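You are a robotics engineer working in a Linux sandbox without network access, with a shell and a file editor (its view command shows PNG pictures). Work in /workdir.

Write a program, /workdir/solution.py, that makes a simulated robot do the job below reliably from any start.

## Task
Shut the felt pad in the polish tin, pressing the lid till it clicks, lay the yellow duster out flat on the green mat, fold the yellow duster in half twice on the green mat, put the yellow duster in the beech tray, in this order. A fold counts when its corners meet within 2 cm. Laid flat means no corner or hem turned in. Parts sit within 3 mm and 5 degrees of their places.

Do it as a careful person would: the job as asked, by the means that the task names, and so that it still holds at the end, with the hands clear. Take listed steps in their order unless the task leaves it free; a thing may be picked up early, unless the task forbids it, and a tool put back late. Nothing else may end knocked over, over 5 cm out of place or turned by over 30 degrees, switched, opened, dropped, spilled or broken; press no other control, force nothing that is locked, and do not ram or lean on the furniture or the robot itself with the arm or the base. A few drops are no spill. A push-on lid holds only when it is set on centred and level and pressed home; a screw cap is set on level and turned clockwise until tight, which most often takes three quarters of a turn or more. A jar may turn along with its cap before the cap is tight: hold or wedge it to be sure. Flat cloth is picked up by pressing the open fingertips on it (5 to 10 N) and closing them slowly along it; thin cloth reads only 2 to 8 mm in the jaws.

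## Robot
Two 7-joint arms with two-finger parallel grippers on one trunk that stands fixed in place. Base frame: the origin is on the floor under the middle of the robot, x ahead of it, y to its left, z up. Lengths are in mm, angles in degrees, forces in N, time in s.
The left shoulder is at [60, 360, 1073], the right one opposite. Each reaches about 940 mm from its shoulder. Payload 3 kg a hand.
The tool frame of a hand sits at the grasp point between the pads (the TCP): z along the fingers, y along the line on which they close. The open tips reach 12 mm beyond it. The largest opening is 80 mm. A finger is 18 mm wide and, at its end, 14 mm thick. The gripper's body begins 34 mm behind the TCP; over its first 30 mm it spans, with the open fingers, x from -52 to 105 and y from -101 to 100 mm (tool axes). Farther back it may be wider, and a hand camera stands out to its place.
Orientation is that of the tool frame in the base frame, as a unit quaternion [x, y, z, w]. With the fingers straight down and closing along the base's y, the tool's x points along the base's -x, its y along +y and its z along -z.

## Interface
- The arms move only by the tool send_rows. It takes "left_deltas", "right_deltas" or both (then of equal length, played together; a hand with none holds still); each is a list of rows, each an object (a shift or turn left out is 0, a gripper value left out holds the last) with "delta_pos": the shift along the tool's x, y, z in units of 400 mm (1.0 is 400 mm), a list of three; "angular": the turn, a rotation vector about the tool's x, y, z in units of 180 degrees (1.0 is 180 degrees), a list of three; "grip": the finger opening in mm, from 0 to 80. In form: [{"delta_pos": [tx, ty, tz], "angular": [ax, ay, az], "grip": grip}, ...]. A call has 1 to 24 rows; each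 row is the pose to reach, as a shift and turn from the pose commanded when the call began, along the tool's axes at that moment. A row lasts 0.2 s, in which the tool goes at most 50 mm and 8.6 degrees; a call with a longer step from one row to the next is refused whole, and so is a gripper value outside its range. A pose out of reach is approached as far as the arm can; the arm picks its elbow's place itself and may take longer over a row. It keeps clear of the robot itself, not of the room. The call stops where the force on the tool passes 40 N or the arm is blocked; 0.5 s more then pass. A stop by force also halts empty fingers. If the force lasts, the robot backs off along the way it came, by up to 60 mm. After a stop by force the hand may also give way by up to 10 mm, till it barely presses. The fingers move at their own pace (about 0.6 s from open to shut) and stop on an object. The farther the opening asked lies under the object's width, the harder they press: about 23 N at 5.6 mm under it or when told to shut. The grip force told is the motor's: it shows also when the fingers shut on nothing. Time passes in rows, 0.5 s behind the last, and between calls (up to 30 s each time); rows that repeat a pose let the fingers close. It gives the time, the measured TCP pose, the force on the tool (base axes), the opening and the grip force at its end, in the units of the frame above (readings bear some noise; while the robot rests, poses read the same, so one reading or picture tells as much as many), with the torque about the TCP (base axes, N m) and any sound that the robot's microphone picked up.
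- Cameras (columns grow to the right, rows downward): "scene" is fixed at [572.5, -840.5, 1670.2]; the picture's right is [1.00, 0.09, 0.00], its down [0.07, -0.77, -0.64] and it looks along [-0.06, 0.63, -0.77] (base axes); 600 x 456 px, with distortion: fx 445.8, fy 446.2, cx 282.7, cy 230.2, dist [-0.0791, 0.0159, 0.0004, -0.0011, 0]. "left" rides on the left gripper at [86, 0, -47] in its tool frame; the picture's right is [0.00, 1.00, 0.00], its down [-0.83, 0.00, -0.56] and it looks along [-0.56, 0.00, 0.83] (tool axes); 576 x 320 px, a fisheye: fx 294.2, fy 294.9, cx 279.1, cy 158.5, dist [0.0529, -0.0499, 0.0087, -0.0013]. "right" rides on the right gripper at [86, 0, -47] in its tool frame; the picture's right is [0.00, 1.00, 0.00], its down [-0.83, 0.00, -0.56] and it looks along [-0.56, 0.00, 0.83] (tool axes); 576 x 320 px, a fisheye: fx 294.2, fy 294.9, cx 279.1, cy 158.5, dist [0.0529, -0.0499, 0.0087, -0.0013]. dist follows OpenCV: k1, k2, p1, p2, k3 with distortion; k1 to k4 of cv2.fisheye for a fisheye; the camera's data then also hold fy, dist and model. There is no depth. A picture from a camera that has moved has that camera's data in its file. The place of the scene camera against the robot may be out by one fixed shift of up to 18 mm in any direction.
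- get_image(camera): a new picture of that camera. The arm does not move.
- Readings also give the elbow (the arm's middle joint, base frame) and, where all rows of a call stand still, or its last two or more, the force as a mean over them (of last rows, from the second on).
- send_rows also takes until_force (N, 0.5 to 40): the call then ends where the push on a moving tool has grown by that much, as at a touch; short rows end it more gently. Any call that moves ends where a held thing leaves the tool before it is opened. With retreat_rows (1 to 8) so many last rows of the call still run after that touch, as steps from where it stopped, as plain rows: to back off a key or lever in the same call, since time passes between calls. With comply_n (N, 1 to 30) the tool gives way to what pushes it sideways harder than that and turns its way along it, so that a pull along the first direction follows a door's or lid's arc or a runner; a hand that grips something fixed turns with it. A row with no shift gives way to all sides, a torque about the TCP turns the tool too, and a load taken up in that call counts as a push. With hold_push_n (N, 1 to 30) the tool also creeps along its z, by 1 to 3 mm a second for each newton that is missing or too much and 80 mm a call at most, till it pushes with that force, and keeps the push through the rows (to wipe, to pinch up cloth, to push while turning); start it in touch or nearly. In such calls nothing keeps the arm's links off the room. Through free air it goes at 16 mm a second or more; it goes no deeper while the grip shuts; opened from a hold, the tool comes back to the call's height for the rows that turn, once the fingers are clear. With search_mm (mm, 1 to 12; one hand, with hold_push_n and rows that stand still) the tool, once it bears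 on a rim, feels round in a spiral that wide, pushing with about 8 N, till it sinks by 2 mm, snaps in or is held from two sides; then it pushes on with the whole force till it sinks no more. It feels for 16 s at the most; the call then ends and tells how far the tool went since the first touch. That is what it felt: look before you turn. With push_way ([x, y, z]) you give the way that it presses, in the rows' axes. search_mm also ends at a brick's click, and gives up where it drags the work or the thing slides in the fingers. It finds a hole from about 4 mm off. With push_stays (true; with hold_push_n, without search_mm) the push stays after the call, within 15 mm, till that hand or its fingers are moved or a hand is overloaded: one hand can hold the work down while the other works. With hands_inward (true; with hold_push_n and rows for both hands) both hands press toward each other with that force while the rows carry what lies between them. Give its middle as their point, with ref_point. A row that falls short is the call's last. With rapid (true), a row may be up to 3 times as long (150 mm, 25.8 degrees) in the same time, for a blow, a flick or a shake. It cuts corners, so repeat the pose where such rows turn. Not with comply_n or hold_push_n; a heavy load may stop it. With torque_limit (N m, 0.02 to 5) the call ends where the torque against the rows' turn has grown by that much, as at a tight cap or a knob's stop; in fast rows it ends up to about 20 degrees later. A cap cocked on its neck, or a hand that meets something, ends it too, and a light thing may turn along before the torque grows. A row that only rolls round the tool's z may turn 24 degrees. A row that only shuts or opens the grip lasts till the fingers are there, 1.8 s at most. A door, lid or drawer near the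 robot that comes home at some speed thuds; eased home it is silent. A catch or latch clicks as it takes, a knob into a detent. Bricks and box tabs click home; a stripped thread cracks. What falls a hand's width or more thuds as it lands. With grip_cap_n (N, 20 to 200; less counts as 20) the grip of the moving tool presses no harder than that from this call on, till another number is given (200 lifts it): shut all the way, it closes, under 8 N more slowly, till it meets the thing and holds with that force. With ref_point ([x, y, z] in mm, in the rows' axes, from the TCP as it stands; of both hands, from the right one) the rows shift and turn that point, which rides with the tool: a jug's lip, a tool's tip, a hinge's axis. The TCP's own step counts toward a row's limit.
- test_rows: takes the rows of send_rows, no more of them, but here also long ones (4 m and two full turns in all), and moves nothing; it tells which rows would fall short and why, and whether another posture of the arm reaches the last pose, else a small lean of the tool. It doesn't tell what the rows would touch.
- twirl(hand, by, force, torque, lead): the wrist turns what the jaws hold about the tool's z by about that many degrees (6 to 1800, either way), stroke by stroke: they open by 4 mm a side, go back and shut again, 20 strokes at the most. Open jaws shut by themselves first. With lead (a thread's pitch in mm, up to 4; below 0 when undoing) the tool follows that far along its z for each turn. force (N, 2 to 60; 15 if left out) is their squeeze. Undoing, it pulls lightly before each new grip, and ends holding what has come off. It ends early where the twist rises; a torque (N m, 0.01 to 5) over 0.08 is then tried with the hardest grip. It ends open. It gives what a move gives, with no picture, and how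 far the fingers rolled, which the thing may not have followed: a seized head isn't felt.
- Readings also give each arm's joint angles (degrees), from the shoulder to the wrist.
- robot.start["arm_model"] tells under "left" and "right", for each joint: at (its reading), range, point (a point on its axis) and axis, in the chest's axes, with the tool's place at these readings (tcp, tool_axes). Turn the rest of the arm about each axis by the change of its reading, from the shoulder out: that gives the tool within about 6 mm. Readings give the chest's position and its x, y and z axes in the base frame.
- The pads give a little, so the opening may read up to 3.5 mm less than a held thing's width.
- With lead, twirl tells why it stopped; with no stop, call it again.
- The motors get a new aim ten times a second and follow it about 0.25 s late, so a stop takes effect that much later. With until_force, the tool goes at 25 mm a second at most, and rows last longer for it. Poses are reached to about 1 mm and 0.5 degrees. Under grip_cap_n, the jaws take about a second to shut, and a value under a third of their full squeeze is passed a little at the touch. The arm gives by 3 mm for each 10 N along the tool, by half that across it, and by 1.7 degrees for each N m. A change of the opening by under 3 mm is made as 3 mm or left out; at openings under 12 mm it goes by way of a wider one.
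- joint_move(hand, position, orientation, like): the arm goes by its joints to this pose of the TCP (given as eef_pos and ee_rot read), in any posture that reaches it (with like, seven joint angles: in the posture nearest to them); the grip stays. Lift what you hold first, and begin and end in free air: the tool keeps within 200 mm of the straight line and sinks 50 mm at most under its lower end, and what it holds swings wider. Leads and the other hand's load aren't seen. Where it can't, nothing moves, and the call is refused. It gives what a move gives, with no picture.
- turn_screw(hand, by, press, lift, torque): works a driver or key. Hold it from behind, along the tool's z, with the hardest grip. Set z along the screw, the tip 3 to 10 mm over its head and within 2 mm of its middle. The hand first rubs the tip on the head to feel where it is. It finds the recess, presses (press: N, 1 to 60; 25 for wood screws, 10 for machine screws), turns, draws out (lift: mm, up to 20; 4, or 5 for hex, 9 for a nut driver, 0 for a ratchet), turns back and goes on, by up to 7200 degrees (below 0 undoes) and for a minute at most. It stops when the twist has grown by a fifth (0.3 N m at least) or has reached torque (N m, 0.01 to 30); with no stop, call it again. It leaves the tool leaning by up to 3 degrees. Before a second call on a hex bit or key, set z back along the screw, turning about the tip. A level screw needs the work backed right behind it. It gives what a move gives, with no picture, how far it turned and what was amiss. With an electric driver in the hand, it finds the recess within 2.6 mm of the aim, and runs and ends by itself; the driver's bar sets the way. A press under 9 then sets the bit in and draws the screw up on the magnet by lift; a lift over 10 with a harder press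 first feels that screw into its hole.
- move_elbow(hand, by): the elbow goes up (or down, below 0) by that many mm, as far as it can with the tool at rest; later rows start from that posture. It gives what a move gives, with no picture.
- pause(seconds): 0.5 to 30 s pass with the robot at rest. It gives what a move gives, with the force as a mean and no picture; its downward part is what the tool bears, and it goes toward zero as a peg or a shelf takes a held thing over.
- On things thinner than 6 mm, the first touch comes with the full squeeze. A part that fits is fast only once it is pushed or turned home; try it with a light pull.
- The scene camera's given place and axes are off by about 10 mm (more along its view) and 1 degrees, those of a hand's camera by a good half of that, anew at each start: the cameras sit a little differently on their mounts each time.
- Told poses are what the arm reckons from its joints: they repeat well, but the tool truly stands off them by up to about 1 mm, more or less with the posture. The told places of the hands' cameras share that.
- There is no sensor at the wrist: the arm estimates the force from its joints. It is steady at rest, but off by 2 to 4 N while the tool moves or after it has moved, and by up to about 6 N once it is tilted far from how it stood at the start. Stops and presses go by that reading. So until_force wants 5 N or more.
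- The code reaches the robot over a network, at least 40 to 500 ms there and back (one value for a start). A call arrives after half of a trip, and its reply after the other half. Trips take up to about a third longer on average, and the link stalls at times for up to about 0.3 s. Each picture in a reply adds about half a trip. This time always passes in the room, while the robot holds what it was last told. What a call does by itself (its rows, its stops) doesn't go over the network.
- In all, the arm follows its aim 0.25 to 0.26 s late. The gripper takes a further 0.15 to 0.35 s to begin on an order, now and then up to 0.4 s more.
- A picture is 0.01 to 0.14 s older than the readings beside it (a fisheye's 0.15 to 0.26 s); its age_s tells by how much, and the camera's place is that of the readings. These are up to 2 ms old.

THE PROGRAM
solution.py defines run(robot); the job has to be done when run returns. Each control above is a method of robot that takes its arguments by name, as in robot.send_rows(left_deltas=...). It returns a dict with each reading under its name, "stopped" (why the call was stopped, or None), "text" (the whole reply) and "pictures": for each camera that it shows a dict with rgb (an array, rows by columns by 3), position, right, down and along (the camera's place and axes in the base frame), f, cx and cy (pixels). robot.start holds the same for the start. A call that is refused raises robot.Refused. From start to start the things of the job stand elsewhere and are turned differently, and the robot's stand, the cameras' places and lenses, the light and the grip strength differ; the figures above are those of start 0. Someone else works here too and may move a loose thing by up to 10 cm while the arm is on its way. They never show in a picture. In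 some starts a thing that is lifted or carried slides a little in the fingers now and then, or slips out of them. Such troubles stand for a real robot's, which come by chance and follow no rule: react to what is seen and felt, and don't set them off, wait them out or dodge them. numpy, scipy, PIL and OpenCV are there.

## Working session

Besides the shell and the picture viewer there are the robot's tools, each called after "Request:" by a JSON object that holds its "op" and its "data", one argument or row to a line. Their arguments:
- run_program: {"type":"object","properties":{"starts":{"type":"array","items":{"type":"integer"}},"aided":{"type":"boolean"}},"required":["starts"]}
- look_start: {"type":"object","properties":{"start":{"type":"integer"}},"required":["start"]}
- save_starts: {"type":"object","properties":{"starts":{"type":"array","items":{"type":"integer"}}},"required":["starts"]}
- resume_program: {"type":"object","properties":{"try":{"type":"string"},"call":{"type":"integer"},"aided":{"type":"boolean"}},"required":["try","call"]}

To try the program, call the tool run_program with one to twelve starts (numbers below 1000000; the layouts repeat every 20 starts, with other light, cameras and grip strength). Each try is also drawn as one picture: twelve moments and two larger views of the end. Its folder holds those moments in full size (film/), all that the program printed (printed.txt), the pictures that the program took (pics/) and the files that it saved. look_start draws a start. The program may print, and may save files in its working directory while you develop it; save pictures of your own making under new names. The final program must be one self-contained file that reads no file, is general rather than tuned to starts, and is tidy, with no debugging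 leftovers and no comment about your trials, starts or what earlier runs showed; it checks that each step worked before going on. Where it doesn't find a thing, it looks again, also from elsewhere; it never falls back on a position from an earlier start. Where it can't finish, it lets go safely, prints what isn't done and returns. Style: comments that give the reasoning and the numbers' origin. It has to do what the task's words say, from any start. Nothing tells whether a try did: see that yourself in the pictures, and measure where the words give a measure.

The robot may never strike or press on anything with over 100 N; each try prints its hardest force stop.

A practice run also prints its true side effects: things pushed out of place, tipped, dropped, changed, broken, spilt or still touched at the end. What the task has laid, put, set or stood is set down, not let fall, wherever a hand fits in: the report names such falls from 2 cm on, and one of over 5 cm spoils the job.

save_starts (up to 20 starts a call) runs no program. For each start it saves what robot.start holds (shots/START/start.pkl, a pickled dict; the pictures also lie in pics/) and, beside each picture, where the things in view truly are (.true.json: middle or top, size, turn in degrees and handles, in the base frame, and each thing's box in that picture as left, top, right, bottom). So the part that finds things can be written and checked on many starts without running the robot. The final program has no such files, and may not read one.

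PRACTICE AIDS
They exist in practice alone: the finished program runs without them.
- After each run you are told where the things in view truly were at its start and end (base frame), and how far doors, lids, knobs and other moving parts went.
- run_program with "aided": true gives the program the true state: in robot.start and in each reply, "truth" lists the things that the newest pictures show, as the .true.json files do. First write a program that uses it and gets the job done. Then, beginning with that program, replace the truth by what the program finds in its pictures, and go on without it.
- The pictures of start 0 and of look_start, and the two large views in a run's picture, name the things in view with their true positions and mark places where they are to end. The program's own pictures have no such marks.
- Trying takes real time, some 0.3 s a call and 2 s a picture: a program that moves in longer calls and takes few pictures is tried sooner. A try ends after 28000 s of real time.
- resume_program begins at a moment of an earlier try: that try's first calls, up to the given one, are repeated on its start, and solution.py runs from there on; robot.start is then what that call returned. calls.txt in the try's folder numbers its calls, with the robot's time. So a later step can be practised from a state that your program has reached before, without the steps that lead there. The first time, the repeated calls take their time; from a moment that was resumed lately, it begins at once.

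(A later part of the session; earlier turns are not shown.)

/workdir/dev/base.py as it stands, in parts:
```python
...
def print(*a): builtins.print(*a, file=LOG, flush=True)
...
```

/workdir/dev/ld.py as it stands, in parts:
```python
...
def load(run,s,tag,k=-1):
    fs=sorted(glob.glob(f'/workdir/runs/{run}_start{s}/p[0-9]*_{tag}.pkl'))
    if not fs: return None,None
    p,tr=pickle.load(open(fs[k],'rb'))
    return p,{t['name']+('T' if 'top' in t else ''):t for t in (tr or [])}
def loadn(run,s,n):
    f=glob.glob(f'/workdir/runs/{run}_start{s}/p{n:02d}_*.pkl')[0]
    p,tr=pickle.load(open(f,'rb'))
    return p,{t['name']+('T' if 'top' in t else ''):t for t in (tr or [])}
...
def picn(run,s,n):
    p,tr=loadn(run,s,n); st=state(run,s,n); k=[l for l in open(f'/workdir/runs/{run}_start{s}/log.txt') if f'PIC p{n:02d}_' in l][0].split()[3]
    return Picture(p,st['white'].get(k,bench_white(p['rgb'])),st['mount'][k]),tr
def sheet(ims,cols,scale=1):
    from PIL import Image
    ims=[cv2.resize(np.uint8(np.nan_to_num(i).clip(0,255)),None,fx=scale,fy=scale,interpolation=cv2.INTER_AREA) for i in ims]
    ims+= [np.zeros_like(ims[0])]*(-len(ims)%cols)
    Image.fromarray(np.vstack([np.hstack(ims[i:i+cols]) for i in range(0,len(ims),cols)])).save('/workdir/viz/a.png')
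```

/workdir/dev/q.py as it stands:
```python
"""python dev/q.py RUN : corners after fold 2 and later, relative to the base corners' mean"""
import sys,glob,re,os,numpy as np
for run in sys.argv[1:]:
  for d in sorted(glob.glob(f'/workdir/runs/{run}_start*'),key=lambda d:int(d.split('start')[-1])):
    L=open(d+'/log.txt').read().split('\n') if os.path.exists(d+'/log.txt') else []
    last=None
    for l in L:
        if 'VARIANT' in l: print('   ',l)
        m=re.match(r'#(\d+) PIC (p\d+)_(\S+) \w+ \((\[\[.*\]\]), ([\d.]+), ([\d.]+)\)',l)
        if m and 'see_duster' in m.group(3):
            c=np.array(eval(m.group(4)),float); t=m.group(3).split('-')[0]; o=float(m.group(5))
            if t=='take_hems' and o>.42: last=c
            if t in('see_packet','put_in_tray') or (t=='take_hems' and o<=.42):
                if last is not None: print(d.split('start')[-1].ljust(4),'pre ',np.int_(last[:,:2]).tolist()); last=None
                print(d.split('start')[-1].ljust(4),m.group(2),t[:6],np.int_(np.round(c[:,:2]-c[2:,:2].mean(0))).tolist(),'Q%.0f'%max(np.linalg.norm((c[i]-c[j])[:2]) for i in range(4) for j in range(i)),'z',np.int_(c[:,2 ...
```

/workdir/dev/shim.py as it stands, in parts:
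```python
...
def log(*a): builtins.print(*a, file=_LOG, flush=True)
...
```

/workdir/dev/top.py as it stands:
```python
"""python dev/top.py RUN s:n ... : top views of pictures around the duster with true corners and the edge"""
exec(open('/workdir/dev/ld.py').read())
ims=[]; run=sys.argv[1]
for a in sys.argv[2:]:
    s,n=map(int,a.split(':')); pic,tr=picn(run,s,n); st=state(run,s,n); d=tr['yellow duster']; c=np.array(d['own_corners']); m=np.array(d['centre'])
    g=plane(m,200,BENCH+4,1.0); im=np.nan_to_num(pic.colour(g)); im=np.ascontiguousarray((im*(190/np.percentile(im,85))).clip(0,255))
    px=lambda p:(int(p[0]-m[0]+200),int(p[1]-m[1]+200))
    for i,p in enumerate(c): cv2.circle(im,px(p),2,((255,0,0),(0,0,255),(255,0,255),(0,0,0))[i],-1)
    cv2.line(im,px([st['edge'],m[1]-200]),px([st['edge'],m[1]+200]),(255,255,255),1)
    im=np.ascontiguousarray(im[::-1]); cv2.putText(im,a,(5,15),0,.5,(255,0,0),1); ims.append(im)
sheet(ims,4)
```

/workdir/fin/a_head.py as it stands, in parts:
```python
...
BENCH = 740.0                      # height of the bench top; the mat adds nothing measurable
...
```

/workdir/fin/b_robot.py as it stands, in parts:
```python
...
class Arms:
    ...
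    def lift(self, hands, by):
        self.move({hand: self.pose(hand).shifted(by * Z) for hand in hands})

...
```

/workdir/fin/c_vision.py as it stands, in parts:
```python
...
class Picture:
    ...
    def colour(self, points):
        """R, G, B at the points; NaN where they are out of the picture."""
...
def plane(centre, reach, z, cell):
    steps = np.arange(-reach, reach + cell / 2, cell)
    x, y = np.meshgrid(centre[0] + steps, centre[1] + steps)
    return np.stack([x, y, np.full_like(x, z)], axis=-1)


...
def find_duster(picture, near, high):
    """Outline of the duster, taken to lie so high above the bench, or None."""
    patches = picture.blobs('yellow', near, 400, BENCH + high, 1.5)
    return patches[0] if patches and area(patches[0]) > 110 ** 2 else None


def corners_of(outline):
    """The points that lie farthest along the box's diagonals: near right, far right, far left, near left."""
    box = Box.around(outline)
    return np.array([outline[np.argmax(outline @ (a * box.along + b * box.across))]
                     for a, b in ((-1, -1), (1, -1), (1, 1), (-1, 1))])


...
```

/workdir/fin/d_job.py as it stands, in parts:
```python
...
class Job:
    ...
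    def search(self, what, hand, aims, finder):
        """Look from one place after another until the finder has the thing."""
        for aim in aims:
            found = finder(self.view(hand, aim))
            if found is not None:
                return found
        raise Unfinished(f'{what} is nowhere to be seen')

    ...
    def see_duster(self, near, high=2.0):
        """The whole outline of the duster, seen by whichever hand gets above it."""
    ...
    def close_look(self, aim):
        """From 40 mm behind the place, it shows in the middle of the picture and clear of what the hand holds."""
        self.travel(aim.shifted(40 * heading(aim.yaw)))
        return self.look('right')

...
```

View /workdir/viz/a.png

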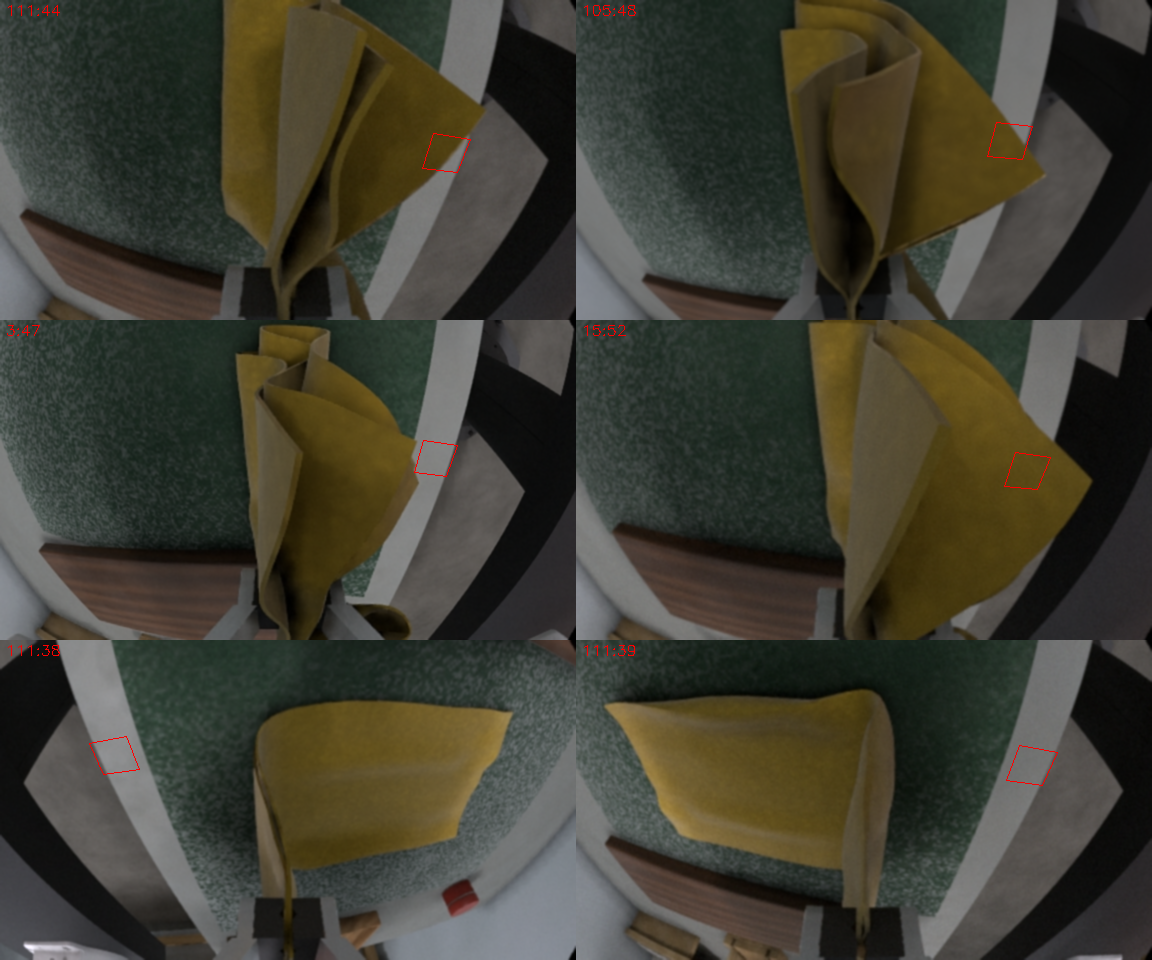

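```bash
cd /workdir; for s in 15 119; do grep -n -B3 -A4 "left the tool" runs/039_start$s/log.txt | cut -c1-230; echo; done; for s in 15 108 119 105 111; do grep "lay_flat" runs/039_start$s/log.txt | head -12 | grep -v "PIC\|land\|stretch" | cut -c1-220; echo; done; python dev/q.py 039 | awk '/pre/{print; n=0; next} {if(n++<1)print}'
```

```text
40-#57 t=78.1 try_pad/take n=8 {'until_force': 10} r [677.9, -531.4, 762.0] F[-1, 0, 0] o55.9   
41-#58 t=79.5 try_pad/take n=1 {'grip_cap_n': 20} r [678.0, -531.7, 762.1] F[-1, 0, 0] o36.9   
42-#59 t=80.6 travel/rise n=2  r [678.4, -531.5, 818.1] F[-1, -1, 0] o36.9   
43:#60 t=82.3 close_look/travel n=6  r [731.3, -469.1, 818.5] F[0, -2, 0] o6.1 stopped in row 4 (right hand): the held thing left the tool; the commanded pose is now the measured one  
44-#61 t=83.6 free_right_hand/release n=1 {'grip_cap_n': 40} r [731.2, -469.3, 818.5] F[0, 0, 1] o22.0   
45-#62 t=84.9 try_pad/take n=1 {'grip_cap_n': 40} r [731.2, -469.3, 818.5] F[0, 0, 1] o55.9   
46-#63 t=86.0 close_look/travel n=2  r [717.2, -521.0, 818.1] F[-1, 0, 0] o55.9   
47-#65 PIC p18_approach-close_look right ([[357, 127, 761], [303, 185, 761], [592, 265, 748], [645, 203, 760]], 0.37, 781.0)

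39-#56 t=72.2 try_pad/take n=9 {'until_force': 10} r [616.2, -244.4, 761.8] F[1, 1, 0] o55.9   
40-#57 t=74.1 try_pad/take n=1 {'grip_cap_n': 20} r [616.2, -244.5, 761.9] F[1, 1, 0] o37.0   
41-#58 t=75.1 travel/rise n=2  r [616.3, -243.9, 818.0] F[2, 0, -2] o37.0   
42:#59 t=76.9 close_look/travel n=8  r [706.7, -181.9, 818.2] F[0, -1, 0] o17.0 stopped in row 5 (right hand): the held thing left the tool; the commanded pose is now the measured one  
43-#60 t=78.2 free_right_hand/release n=1 {'grip_cap_n': 40} r [706.6, -181.8, 818.5] F[1, -1, -1] o33.1   
44-#61 t=79.4 try_pad/take n=1 {'grip_cap_n': 40} r [706.6, -181.8, 818.5] F[1, -1, -1] o56.2   
45-#62 t=80.9 close_look/travel n=3  r [650.6, -223.5, 818.2] F[1, 2, -1] o56.2   
46-#64 PIC p18_approach-close_look right ([[398, 279, 761], [357, 342, 741], [648, 390, 773], [694, 317, 761]], 0.36, 781.0)
--
73-#96 t=116.8 try_lid/take n=8 {'until_force': 10} r [608.2, -364.1, 755.9] F[2, -1, 0] o74.4   
74-#97 t=118.7 try_lid/take n=1 {'grip_cap_n': 40} r [608.6, -364.3, 755.7] F[2, -1, -1] o58.1   
75-#98 t=119.8 travel/rise n=2  r [607.4, -364.3, 818.2] F[2, 1, 0] o58.1   
76:#99 t=121.4 close_look/travel n=11  r [685.6, -264.0, 818.1] F[0, 2, 0] o29.0 stopped in row 5 (right hand): the held thing left the tool; the commanded pose is now the measured one  
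77-#100 t=123.0 set_down/travel n=5  r [608.0, -364.4, 818.0] F[1, 2, -1] o0.0   
78-#101 t=124.1 free_right_hand/set_down n=2  r [608.1, -364.5, 777.0] F[0, 2, -1] o0.0   
79-#102 t=125.9 free_right_hand/set_down n=6 {'until_force': 7} r [607.5, -365.7, 753.1] F[2, 1, 0] o0.0   
80-#103 t=127.1 set_down/release n=1 {'grip_cap_n': 40} r [607.6, -364.9, 753.1] F[2, 2, 0] o16.1   

#138 t=178.9 lay_flat/fetch_duster n=4  l [491.0, 21.9, 758.4] F[0, 0, 2] o80.2   
#141 t=184.2 lay_flat/fetch_duster n=2  l [488.0, -159.0, 813.8] F[0, 0, -1] o80.2   
#166 t=232.5 lay_flat/pinch n=2  l [357.3, 13.9, 755.6] F[-1, 0, 4] o2.7 r [343.5, -226.2, 756.3] F[0, 1, 1] o3.4   
#167 t=235.9 lay_flat n=14  l [605.9, -23.3, 782.6] F[-1, 1, 0] o2.7 r [599.0, -265.0, 783.8] F[0, 0, 1] o3.0   
#168 t=237.4 lay_flat n=4  l [595.7, -22.7, 756.0] F[0, -1, 1] o2.7 r [590.3, -263.5, 757.2] F[1, -1, 3] o3.4   
#169 t=240.1 lay_flat/press n=5 {'hold_push_n': 6} l [596.2, -22.9, 754.8] F[0, 1, 3] o46.4 r [590.5, -263.0, 756.4] F[0, 0, 6] o46.0   
#170 t=241.2 lay_flat n=2  l [595.0, -22.6, 802.8] F[0, 1, -1] o46.4 r [588.9, -263.9, 803.3] F[0, 0, -1] o46.4   
#171 t=242.0 lay_flat n=1  l [596.8, -22.8, 805.4] F[0, 1, -1] o46.4 r [591.5, -262.6, 807.1] F[-1, -1, 0] o46.4   

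#129 t=184.4 lay_flat/fetch_duster n=4  l [512.2, 236.7, 757.4] F[0, 0, 6] o79.9   
#132 t=190.5 lay_flat/fetch_duster n=2  l [537.0, 26.6, 813.3] F[-1, -2, 1] o79.9   
#164 t=251.2 lay_flat/pinch n=2  l [397.8, 197.2, 763.2] F[-1, -1, 4] o2.6 r [393.2, -43.0, 755.6] F[2, 1, 3] o0.0   
#166 t=255.2 lay_flat/pinch n=2  l [398.7, 197.5, 821.3] F[-1, -3, 3] o37.6 r [394.2, -42.8, 814.0] F[1, 0, 1] o38.0   
#170 t=266.8 lay_flat/pinch n=2  l [398.3, 196.0, 755.9] F[-1, -2, 1] o3.0 r [393.9, -42.6, 755.5] F[0, 0, 4] o2.3   
#171 t=271.1 lay_flat n=14  l [649.9, 168.0, 786.0] F[-1, -1, 2] o3.0 r [649.8, -73.8, 783.8] F[0, 0, 0] o2.3   
#172 t=273.7 lay_flat n=5  l [639.1, 168.6, 756.7] F[-3, -2, 9] o3.0 r [639.9, -73.4, 755.1] F[1, 1, 1] o2.3   
#173 t=276.5 lay_flat/press n=5 {'hold_push_n': 6} l [639.0, 168.7, 756.1] F[-2, 2, 6] o45.9 r [641.0, -73.1, 754.1] F[0, 0, 5] o45.9   
#174 t=277.9 lay_flat n=2  l [638.8, 168.8, 804.6] F[-1, -2, 2] o45.9 r [640.6, -73.6, 802.0] F[1, 1, 0] o46.2   

#164 t=202.8 lay_flat/fetch_duster n=4  l [499.2, 232.5, 757.8] F[0, 2, 1] o79.9   
#167 t=208.5 lay_flat/fetch_duster n=2  l [537.3, -8.9, 813.9] F[-1, 2, 1] o79.9   
#191 t=255.9 lay_flat/pinch n=2  l [400.2, 161.4, 755.8] F[1, 0, 3] o2.4 r [395.1, -78.6, 755.8] F[0, 0, 4] o2.6   
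#192 t=259.5 lay_flat n=14  l [650.6, 131.0, 782.7] F[2, 0, 1] o2.4 r [650.0, -110.6, 782.9] F[2, 1, -2] o2.6   
#193 t=261.7 lay_flat n=4  l [641.2, 131.9, 755.2] F[1, 0, 2] o2.4 r [640.8, -108.9, 756.2] F[1, -1, 2] o2.6   
#194 t=264.0 lay_flat/press n=5 {'hold_push_n': 6} l [641.7, 132.5, 754.3] F[1, 0, 7] o45.6 r [640.8, -108.8, 755.2] F[1, -1, 4] o45.8   
#195 t=265.8 lay_flat n=2  l [640.9, 132.6, 803.1] F[1, 0, -1] o45.6 r [640.1, -108.9, 803.8] F[1, 0, -1] o45.8   

#130 t=173.8 lay_flat/fetch_duster n=4  l [570.0, 187.5, 758.0] F[-2, -2, 3] o80.1   
#133 t=179.5 lay_flat/fetch_duster n=2  l [537.7, -9.3, 814.5] F[-2, -2, 0] o80.1   
#157 t=226.9 lay_flat/pinch n=2  l [402.5, 162.4, 755.6] F[-1, -1, 4] o2.4 r [394.0, -77.4, 755.8] F[-1, 0, 4] o2.2   
#158 t=230.4 lay_flat n=14  l [650.4, 130.4, 784.6] F[-3, -2, 1] o2.4 r [649.6, -110.3, 784.6] F[0, 0, 1] o2.2   
#159 t=232.1 lay_flat n=4  l [641.4, 131.2, 756.1] F[-3, -4, 2] o2.4 r [640.7, -109.6, 755.9] F[0, 0, 2] o2.2   
#160 t=234.2 lay_flat/press n=5 {'hold_push_n': 6} l [640.8, 131.2, 755.2] F[-2, -3, 5] o46.2 r [640.8, -109.5, 755.1] F[-1, -1, 5] o45.5   
#161 t=235.4 lay_flat n=2  l [641.7, 131.6, 802.8] F[-2, -2, 0] o46.4 r [639.9, -109.3, 803.1] F[0, 0, 0] o45.5   

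#112 t=151.1 lay_flat/fetch_duster n=4  l [524.2, 117.3, 757.5] F[1, 1, 3] o80.0   
#115 t=156.8 lay_flat/fetch_duster n=2  l [537.4, -75.0, 813.6] F[0, 1, 1] o80.0   
#136 t=197.1 lay_flat/pinch n=2  l [398.7, 95.0, 755.9] F[0, 0, 4] o2.3 r [394.2, -146.5, 756.2] F[1, 1, 1] o2.3   
#137 t=200.7 lay_flat n=14  l [648.0, 64.1, 784.9] F[-1, 2, 1] o2.3 r [649.3, -175.7, 786.4] F[2, 0, 3] o2.3   
#138 t=202.4 lay_flat n=5  l [641.8, 65.3, 759.7] F[1, 1, 11] o2.3 r [640.1, -175.3, 755.2] F[-1, -1, 7] o2.3   
#139 t=203.3 lay_flat n=1  l [638.9, 65.4, 756.9] F[0, 2, 15] o2.3 r [640.0, -175.3, 755.3] F[0, 0, 6] o2.3   
#140 t=206.0 lay_flat/press n=5 {'hold_push_n': 6} l [636.1, 65.8, 754.9] F[0, 1, 2] o46.0 r [640.2, -175.2, 755.1] F[0, -1, 6] o45.6   
#141 t=207.2 lay_flat n=2  l [636.2, 66.5, 804.8] F[-1, 2, 0] o46.0 r [639.4, -175.8, 803.5] F[1, 1, 1] o46.0   

3    pre  [[288, 22], [287, 24], [599, 28], [596, 24]]
3    p43 see_pa [[0, -5], [8, -5], [2, 3], [-2, -3]] Q10 z [6, 4, 3, 1] top 22.0
15   pre  [[235, 20], [237, 21], [546, 27], [541, 25]]
15   p48 see_pa [[-1, -2], [3, -2], [2, 2], [-2, -2]] Q5 z [8, 6, 3, 1] top 21.0
17   pre  [[335, 113], [337, 117], [644, 115], [639, 110]]
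17   p42 see_pa [[4, -2], [8, 0], [2, 2], [-2, -2]] Q10 z [7, 5, 3, 1] top 25.0
105  pre  [[287, 67], [286, 70], [596, 71], [592, 71]]
105  p44 see_pa [[5, -3], [12, -1], [2, 0], [-2, 0]] Q14 z [10, 3, 2, 1] top 27.0
106  pre  [[285, 25], [289, 30], [597, 27], [590, 14]]
106  p46 see_pa [[5, 4], [8, 6], [4, 6], [-4, -6]] Q18 z [7, 3, 1, 1] top 35.0
107  pre  [[286, 67], [290, 73], [599, 75], [594, 71]]
107  p42 see_pa [[4, 1], [10, 3], [2, 3], [-2, -3]] Q13 z [6, 4, 2, 1] top 34.0
108  pre  [[288, 96], [288, 102], [600, 104], [597, 104]]
108  p48 see_pa [[6, -8], [10, -4], [2, 0], [-2, 0]] Q13 z [7, 6, 3, 1] top 24.0
111  pre  [[285, 69], [288, 70], [595, 75], [591, 73]]
111  p40 see_pa [[-4, 0], [0, 0], [2, 2], [-2, -2]] Q6 z [6, 4, 3, 1] top 22.0
112  pre  [[342, 72], [340, 74], [652, 73], [649, 69]]
112  p42 see_pa [[3, -12], [10, -10], [0, 4], [0, -4]] Q17 z [9, 5, 3, 1] top 23.0
114  pre  [[336, 67], [335, 70], [646, 76], [643, 72]]
114  p40 see_pa [[-2, -3], [2, 0], [2, 2], [-2, -2]] Q6 z [7, 6, 3, 1] top 27.0
119  pre  [[283, 72], [287, 74], [595, 72], [588, 69]]
119  p48 see_pa [[14, -8], [14, -2], [4, 2], [-4, -2]] Q18 z [9, 4, 2, 1] top 26.0
```

```bash
cd /workdir; python dev/top.py 039 15:35 15:36 15:37 108:35 119:37 119:38 119:39 119:42 106:40 106:41 106:46 112:42
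```

```text
(no output)
```

View /workdir/viz/a.png

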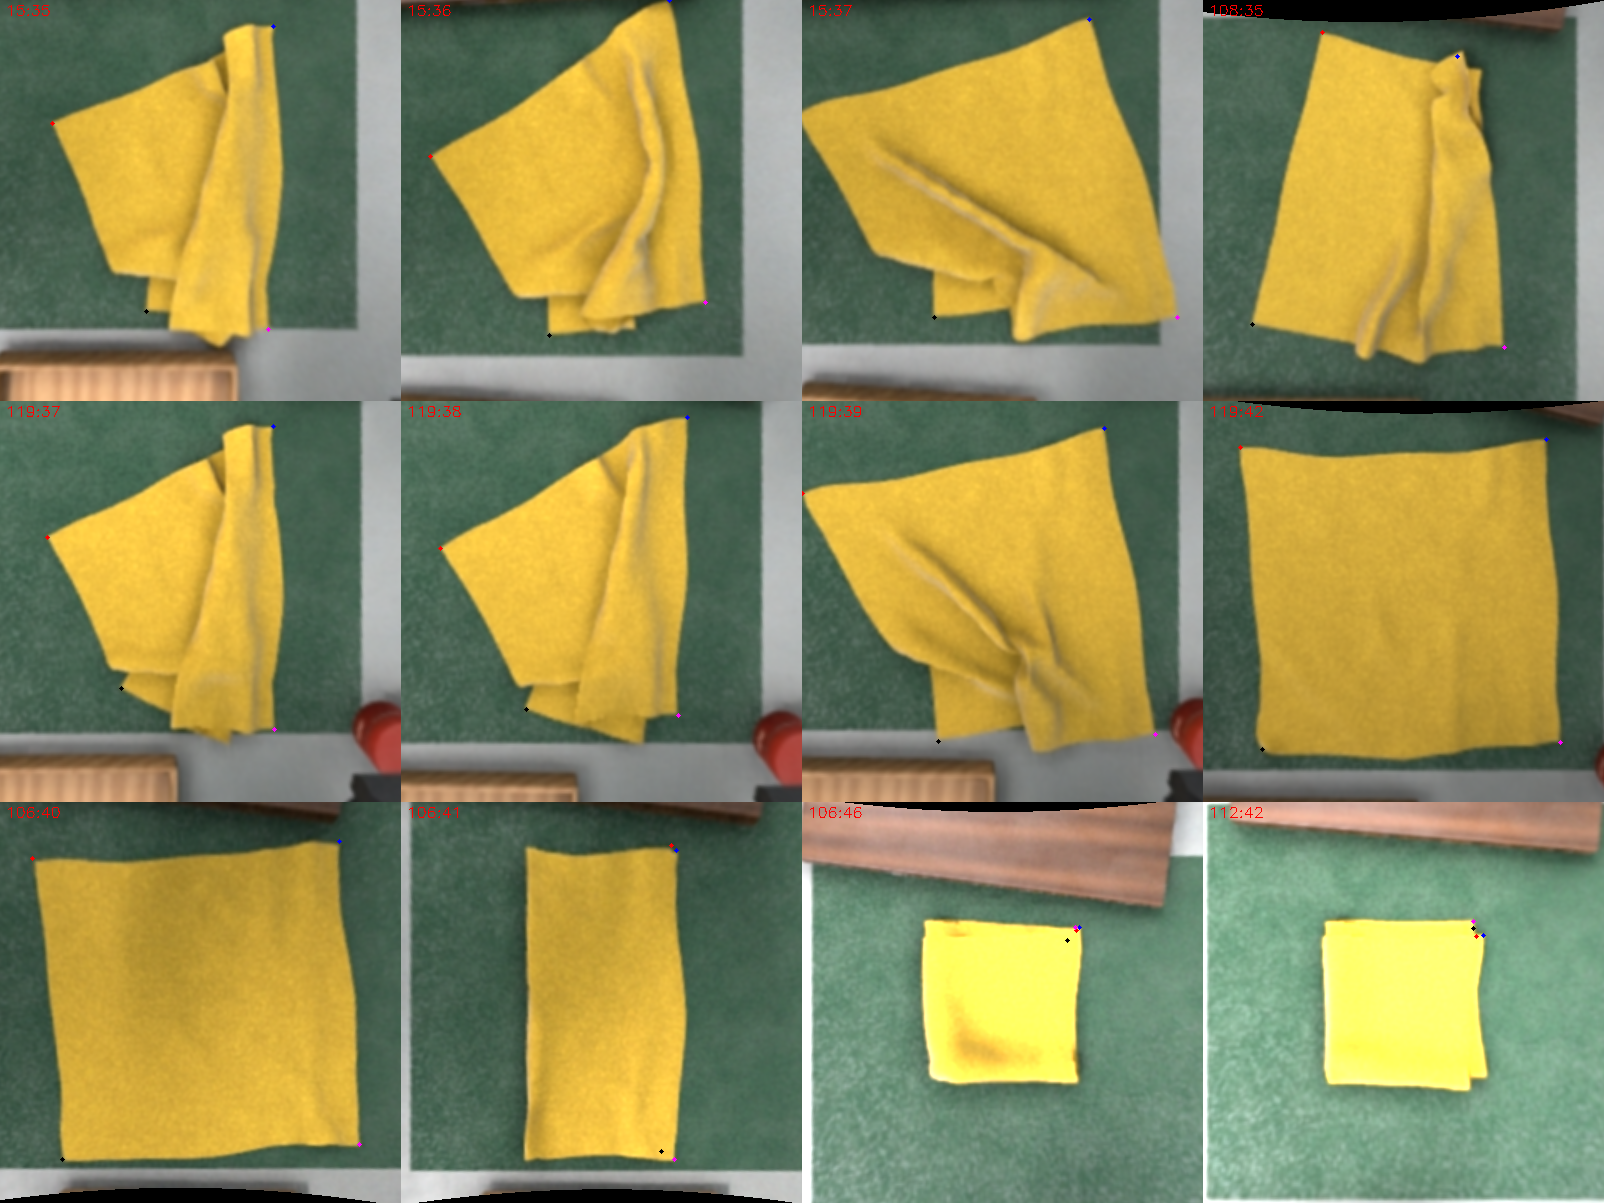

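```bash
cd /workdir; cat > dev/t14.py <<'E'
exec(open('/workdir/dev/ld.py').read())
import re,os
for d in sorted(glob.glob('/workdir/runs/03[7-9]_start*')):
    run,s=re.search(r'(\d+)_start(\d+)',d).groups(); out=[]
    for f in sorted(glob.glob(d+'/p*approach-close_look.pkl')):
        n=int(os.path.basename(f)[1:3]); p,tr=loadn(run,s,n)
        ax=np.array([p['right'],p['down'],p['along']],float)
        ty=ax[0]; tx=-0.83*ax[1]-0.56*ax[2]; tz=-0.56*ax[1]+0.83*ax[2]; tcp=np.array(p['position'])-86*tx+47*tz
        for k in('felt pad','red tin lid'):
            if k in tr and tr[k]['centre'][2]>785:
                e=np.array(tr[k]['centre'])-tcp; out.append(f"{k[-3:]}[{e@tx:.0f},{e@ty:.0f},{e[2]:.0f}]")
    print(run,s,*out,end=' | ')
E
python dev/t14.py; echo; cat > dev/t15.py <<'E'
exec(open('/workdir/dev/ld.py').read())
import re,os
for d in sorted(glob.glob('/workdir/runs/03[7-9]_start*')):
    run,s=re.search(r'(\d+)_start(\d+)',d).groups(); out=[]; prev=None
    for f in sorted(glob.glob(d+'/p*_lay_flat-see_duster.pkl')+glob.glob(d+'/p*_fold_once-see_duster.pkl')+glob.glob(d+'/p*_fold_twice-see_duster.pkl')):
        n=int(os.path.basename(f)[1:3]); pic,tr=picn(run,s,n); c=np.array(tr['yellow duster']['own_corners'])*[1,1,0]
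        if prev is not None and abs(c-prev).max()<1.5: continue
        prev=c
        if 'twice' in f:
            out.append(f'h{np.int_((c[0]-c[1])[:2])}{np.int_((c[3]-c[2])[:2])}'); continue
        o=find_duster(pic,c.mean(0),2); k=corners_of(o)
        sides=np.linalg.norm(k-np.roll(k,-1,0),axis=1); dg=np.linalg.norm(k[:2]-k[2:],axis=1)
        out.append(('F' if 'once' in f else '')+f"({','.join('%d'%v for v in sides)}|{dg[0]:.0f},{dg[1]:.0f})" if dg.mean()>415 else f'({dg[0]:.0f},{dg[1]:.0f})')
    if out: print(run,s,*out)
E
python dev/t15.py
```

```text
037 0 pad[1,1,-14] lid[0,1,-9] | 037 1 pad[-2,-1,-14] lid[-1,-0,-7] | 037 12 pad[0,-0,-14] lid[-1,-0,-7] | 037 13 pad[-2,-0,-13] lid[-1,-0,-8] | 037 15 pad[0,0,-15] lid[0,0,-8] | 037 16 pad[-0,-0,-14] lid[-2,-0,-8] | 037 17 pad[-2,0,-14] lid[1,-0,-8] | 037 18 pad[-2,0,-13] lid[1,0,-8] | 037 2 pad[-2,-0,-17] lid[-0,0,-8] | 037 3 pad[1,0,-13] lid[2,1,-9] | 037 8 pad[-3,-1,-13] lid[-4,-1,-6] | 037 9 pad[-5,0,-15] lid[-2,-0,-9] | 038 0 pad[1,1,-14] lid[0,1,-8] | 038 1 pad[0,-1,-15] lid[-0,0,-8] | 038 10 pad[-1,0,-14] lid[-0,-1,-8] | 038 13 pad[-1,-0,-14] lid[-3,-1,-8] | 038 15 pad[1,-0,-14] lid[1,1,-9] | 038 16 pad[-2,-0,-14] lid[-1,-0,-8] | 038 17 pad[-3,0,-13] lid[-2,-0,-8] | 038 18 pad[-2,-0,-14] lid[0,-0,-8] | 038 2 pad[-1,-1,-14] lid[0,-0,-7] | 038 3 pad[1,0,-14] lid[1,0,-8] | 038 4 | 038 9 pad[-5,0,-14] lid[-2,0,-9] | 039 105 pad[1,-1,-14] lid[2,1,-8] | 039 106 pad[1,1,-14] lid[1,1,-9] | 039 107 pad[-1,-1,-15] lid[-1,-1,-8] | 039 108 pad[-3,-1,-14] lid[-1,-0,-9] | 039 111 pad[-1,0,-14] lid[-2,-0,-8] | 039 112 pad[-3,-0,-12] lid[-5,-1,-8] | 039 114 pad[-0,0,-14] lid[-1,1,-9] | 039 119 pad[0,-1,-16] lid[-1,-0,-9] | 039 15 pad[1,0,-14] lid[1,0,-8] | 039 17 pad[-3,1,-13] lid[-1,-0,-8] | 039 3 pad[1,-0,-15] lid[1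,1,-8] | 039 4 | 
037 0 (419,406) (297,307,295,300|433,416) (304,309,300,301|432,427) h[-5 -4][-6  2]
037 1 (407,400) (283,309,298,304|430,415) (304,306,302,310|431,434) F(295,303,304,300|419,432) h[-5  6][-7  9]
037 12 (416,388) (278,306,296,300|429,406) (303,304,304,304|425,436) F(298,304,303,301|421,433) h[-4  6][-7  8]
037 13 (413,410) (295,309,296,297|431,416) (303,310,300,303|430,431) h[-5  1][-3  3]
037 15 (419,410) (300,307,291,297|432,414) (306,307,301,303|430,432) F(303,307,301,301|429,430) h[-3 -2][-5  5] h[13  4][  2 -11]
037 16 (391,389) (291,306,298,300|431,415) (303,306,301,306|428,433) h[-5  6][-1  6]
037 17 (404,401) (283,305,298,297|422,415) (299,307,300,301|420,435) F(297,298,301,303|417,432) h[-5  6][-5  9]
037 18 (415,392) (286,305,295,298|430,409) (303,307,301,304|429,432) h[-3 -1][-6  4]
037 2 (414,391) (285,309,298,302|432,413) (302,308,303,306|431,433) F(300,304,301,303|425,430) h[-4  3][-7  6]
037 3 (408,412) (301,307,293,295|431,416) (303,309,301,303|430,431) F(303,307,301,297|427,427) h[-6  1][-1  5] h[ 1 -1][-4 -4]
037 8 (404,396) (417,399) (304,306,295,303|419,436) h[-3 10][-2  8]
037 9 (397,400) (290,307,298,300|431,417) (307,306,304,304|428,436) F(304,301,304,306|426,434) h[-4  6][-4  7]
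038 0 (419,407) (294,306,294,300|431,414) (301,307,301,304|429,431) h[-6  1][-6  4]
038 1 (419,410) (280,307,297,301|426,413) (297,307,303,306|427,432) F(297,301,303,298|421,427) h[-7  4][-8  6]
038 10 (414,407) (293,307,298,302|432,417) (305,308,302,305|432,432) F(303,306,303,303|430,430) h[-3  1][-4  3]
038 13 (405,405) (289,305,297,293|431,407) (303,306,303,304|429,432) h[-6  2][-4  6]
038 15 (420,406) (291,304,297,300|431,413) (304,306,301,304|429,432) F(298,303,304,301|426,427) h[-6  4][-1  5]
038 16 (390,385) (294,307,299,298|434,414) (306,309,303,304|432,433) h[-5  4][-5  5]
038 18 (417,400) (292,303,294,298|431,410) (304,307,303,304|429,434) h[-4 -1][-3  7]
038 2 (413,406) (275,308,298,307|428,413) (298,308,301,315|431,434) F(298,301,301,301|420,431) h[-3  5][-3  8]
038 3 (412,394) (288,303,299,298|431,409) (305,306,315,312|428,448) F(306,304,301,303|427,433) h[-5  2][-6  5]
038 9 (398,396) (285,306,296,300|428,413) (305,305,303,305|426,437) F(303,298,304,306|423,434) h[-7  6][-5  7]
039 105 (400,386) (404,387) (302,304,284,301|411,433) (302,308,302,299|432,425) F(301,303,297,301|429,422) h[-3  0][0 3]
039 106 (411,403) (281,305,299,295|423,413) (296,306,304,301|421,434) F(294,300,303,301|418,431) h[-5  5][-13   8]
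039 107 (414,386) (286,306,297,300|431,411) (304,308,301,304|429,433) h[-6  4][-4  5]
039 108 (341,360) (369,358) (381,424) (303,310,288,292|434,410) (306,307,300,303|433,428) h[-6  0][0 3]
039 111 (411,382) (424,400) (298,307,303,304|425,433) h[-2  4][-2  5]
039 112 (419,403) (300,297,297,298|431,413) (307,303,301,303|430,430) h[-2 -2][-4  2]
039 114 (417,402) (293,307,298,299|433,415) (305,305,304,304|430,432) F(301,303,304,303|427,430) h[-3  0][-3  3]
039 119 (318,295) (330,286) (352,424) (276,306,308,299|422,419) (298,307,308,298|428,429) F(295,301,306,302|421,432) h[-3  4][-3  7]
039 15 (330,298) (354,309) (335,428) (302,310,305,300|431,431) F(297,303,301,300|421,430) h[-2  3][-1  5]
039 17 (416,408) (289,306,298,301|432,414) (303,304,303,306|429,432) F(297,304,303,303|425,429) h[-5  2][-5  5]
039 3 (409,414) (297,309,294,297|429,418) (303,307,301,301|428,431) F(300,306,301,298|425,428) h[-1 -2][-5  3]
```

```bash
cd /workdir; cat > dev/t16.py <<'E'
import sys,glob,re,os,numpy as np
np.set_printoptions(precision=0,suppress=True,linewidth=200)
for run in sys.argv[1:]:
  for d in sorted(glob.glob(f'/workdir/runs/{run}_start*')):
    L=open(d+'/log.txt').read().split('\n'); pre=lift=post=None; hands=[]; hk=None
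    for l in L:
        m=re.match(r'#(\d+) PIC (p\d+)_(\S+) \w+ \((\[\[.*\]\]), ([\d.]+), ([\d.]+)\)',l)
        if m:
            c=np.array(eval(m.group(4)),float); t=m.group(3)
            if post is None:
                if t=='take_hems-see_duster': pre=c
                if t=='take_hems-hook': lift=c
                if t.startswith('see_packet'): post=c
        elif post is None and re.search(r't=\S+ (fold_twice|take_hems/hook) ',l):
            P=[np.array(eval(x)) for x in re.findall(r' [lr] (\[[^\]]*\])',l)]
            if len(P)==2:
                if 'grip_cap' in l: hk=P; o=re.findall(r' o([\d.]+)',l)
                if 'hook' in l: hl=P
                else: hands.append(P)
    if post is None or lift is None: continue
    e=hands[-2]
    print(d.split('/')[-1][0:3],d.split('start')[-1].ljust(4),o,'jut',round(hk[0][0]-8-pre[:2,0].mean()),'base moved: lift',(lift-pre)[2:,:2].mean(0),'end',(post-pre)[2:,:2].mean(0),
      '| held-L',(lift[:2].mean(0)-hl[0]),'| top-Lend',(post[:2].mean(0)-e[0])[:2],'| Lend-base',(e[0]-pre[2:].mean(0))[:2],'| err',(post[:2].mean(0)-post[2:].mean(0))[:2],'pre skew',round((pre[2:]-pre[:2])[:,1].mean()))
E
python dev/t16.py 038 039
```

```text
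038 0    ['2.8', '2.5'] jut 10 base moved: lift [-2.  2.] end [2. 1.] | held-L [-1.  7.  6.] | top-Lend [26.  9.] | Lend-base [-30.   1.] | err [-6.  9.] pre skew 1
038 1    ['2.9', '2.5'] jut 9 base moved: lift [-1.  2.] end [0. 1.] | held-L [-0.  6.  2.] | top-Lend [29. 11.] | Lend-base [-33.   2.] | err [-4. 12.] pre skew 0
038 10   ['2.7', '2.4'] jut 9 base moved: lift [-1.  2.] end [2. 1.] | held-L [-0.  5.  3.] | top-Lend [22.  9.] | Lend-base [-30.  -3.] | err [-10.   6.] pre skew 4
038 13   ['2.6', '2.6'] jut 9 base moved: lift [-2.  2.] end [0. 0.] | held-L [-0.  8.  6.] | top-Lend [29. 12.] | Lend-base [-30.  -3.] | err [-1.  8.] pre skew 6
038 16   ['2.6', '2.3'] jut 9 base moved: lift [-4.  4.] end [2. 3.] | held-L [-2.  8.  5.] | top-Lend [26. 10.] | Lend-base [-29.  -1.] | err [-5.  6.] pre skew 4
038 18   ['2.6', '2.4'] jut 10 base moved: lift [-3.  3.] end [0. 2.] | held-L [-2.  6.  5.] | top-Lend [26.  8.] | Lend-base [-28.  -2.] | err [-2.  4.] pre skew 4
038 2    ['2.6', '2.4'] jut 9 base moved: lift [-4.  4.] end [0. 4.] | held-L [-2.  9.  6.] | top-Lend [24. 12.] | Lend-base [-28.  -1.] | err [-4.  7.] pre skew 2
038 3    ['2.5', '2.4'] jut 13 base moved: lift [-2.  2.] end [3. 2.] | held-L [-1.  4.  7.] | top-Lend [26.  7.] | Lend-base [-30.  -1.] | err [-8.  4.] pre skew 4
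038 9    ['2.8', '2.8'] jut 9 base moved: lift [-6.  0.] end [-5.  0.] | held-L [-0. 10.  4.] | top-Lend [27. 12.] | Lend-base [-29.  -2.] | err [ 2. 10.] pre skew -1
039 105  ['2.6', '2.6'] jut 11 base moved: lift [-4. -3.] end [ 0. -3.] | held-L [-2.  7.  6.] | top-Lend [34.  9.] | Lend-base [-25. -14.] | err [ 8. -2.] pre skew 2
039 106  ['2.6', '2.6'] jut 12 base moved: lift [-4. -1.] end [-4.  0.] | held-L [-1.  9.  5.] | top-Lend [30. 10.] | Lend-base [-27.  -5.] | err [6. 5.] pre skew -7
039 107  ['2.8', '2.5'] jut 9 base moved: lift [-4.  3.] end [4. 1.] | held-L [-1.  8.  7.] | top-Lend [38. 11.] | Lend-base [-27.  -8.] | err [7. 2.] pre skew 3
039 108  ['2.6', '2.3'] jut 8 base moved: lift [-6.  3.] end [-6.  4.] | held-L [-1.  7.  6.] | top-Lend [25. 10.] | Lend-base [-24. -12.] | err [ 8. -6.] pre skew 5
039 111  ['2.7', '2.3'] jut 11 base moved: lift [-1.  2.] end [-0.  2.] | held-L [-2.  6.  8.] | top-Lend [23.  9.] | Lend-base [-26.  -8.] | err [-2.  0.] pre skew 4
039 112  ['3.0', '2.7'] jut 6 base moved: lift [-6.  5.] end [-4.  6.] | held-L [-1.  9.  4.] | top-Lend [28. 10.] | Lend-base [-25. -15.] | err [  6. -11.] pre skew -2
039 114  ['2.7', '2.5'] jut 13 base moved: lift [-1.  2.] end [1. 1.] | held-L [-2.  6.  8.] | top-Lend [26.  7.] | Lend-base [-25.  -8.] | err [ 0. -2.] pre skew 6
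039 119  ['4.3', '2.6'] jut 12 base moved: lift [-7.  1.] end [-6.  3.] | held-L [-3.  3. 13.] | top-Lend [32. 11.] | Lend-base [-24. -13.] | err [14. -5.] pre skew -2
039 15   ['2.7', '2.7'] jut 12 base moved: lift [-2.  2.] end [2. 2.] | held-L [-1.  4.  7.] | top-Lend [29.  7.] | Lend-base [-27.  -7.] | err [ 1. -2.] pre skew 6
039 17   ['2.8', '2.8'] jut 11 base moved: lift [-3. -1.] end [-4.  0.] | held-L [-2.  8.  6.] | top-Lend [29. 11.] | Lend-base [-27. -12.] | err [ 6. -1.] pre skew -2
039 3    ['2.5', '2.5'] jut 10 base moved: lift [-4.  3.] end [-1.  3.] | held-L [-2.  4.  7.] | top-Lend [29.  7.] | Lend-base [-26.  -9.] | err [ 4. -5.] pre skew 3
```

```bash
cd /workdir; cat > dev/t17.py <<'E'
exec(open('/workdir/dev/ld.py').read())
import os,re
ims=[]
for run,s in [('039',15),('039',119),('039',108),('039',105),('038',15),('039',3),('039',112),('039',17)]:
    d=f'runs/{run}_start{s}'; f=sorted(glob.glob(d+'/p*fetch_duster-see_duster.pkl'))[-1]; n=int(os.path.basename(f)[1:3])
    pic,tr=picn(run,s,n); D=tr['yellow duster']; c=np.array(D['own_corners']); m=np.array(D['centre'])
    g=plane(m,190,BENCH+6,0.5)[:,190:590]; im=np.nan_to_num(pic.colour(g)); im=np.ascontiguousarray((im*(210/np.percentile(im,90))).clip(0,255))
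    px=lambda p:(int((p[0]-m[0])*2+190),int((p[1]-m[1])*2+380))
    for i,p in enumerate(c): cv2.circle(im,px(p),3,((255,0,0),(0,0,255),(255,0,255),(0,0,0))[i],-1)
    l=[l for l in open(d+'/log.txt') if 'lay_flat/pinch n=2' in l][0]
    for P in [np.array(eval(x)) for x in re.findall(r' [lr] (\[[^\]]*\])',l)]:
        for sx in(-1,1): cv2.rectangle(im,px(P+[sx*19,-9,0]),px(P+[sx*33,9,0]),(255,0,0),1)
    im=np.ascontiguousarray(im[::-1]); cv2.putText(im,f'{run}:{s}',(5,15),0,.5,(255,0,0),1); ims.append(im)
sheet(ims,4,0.8)
E
python dev/t17.py
```

```text
(no output)
```

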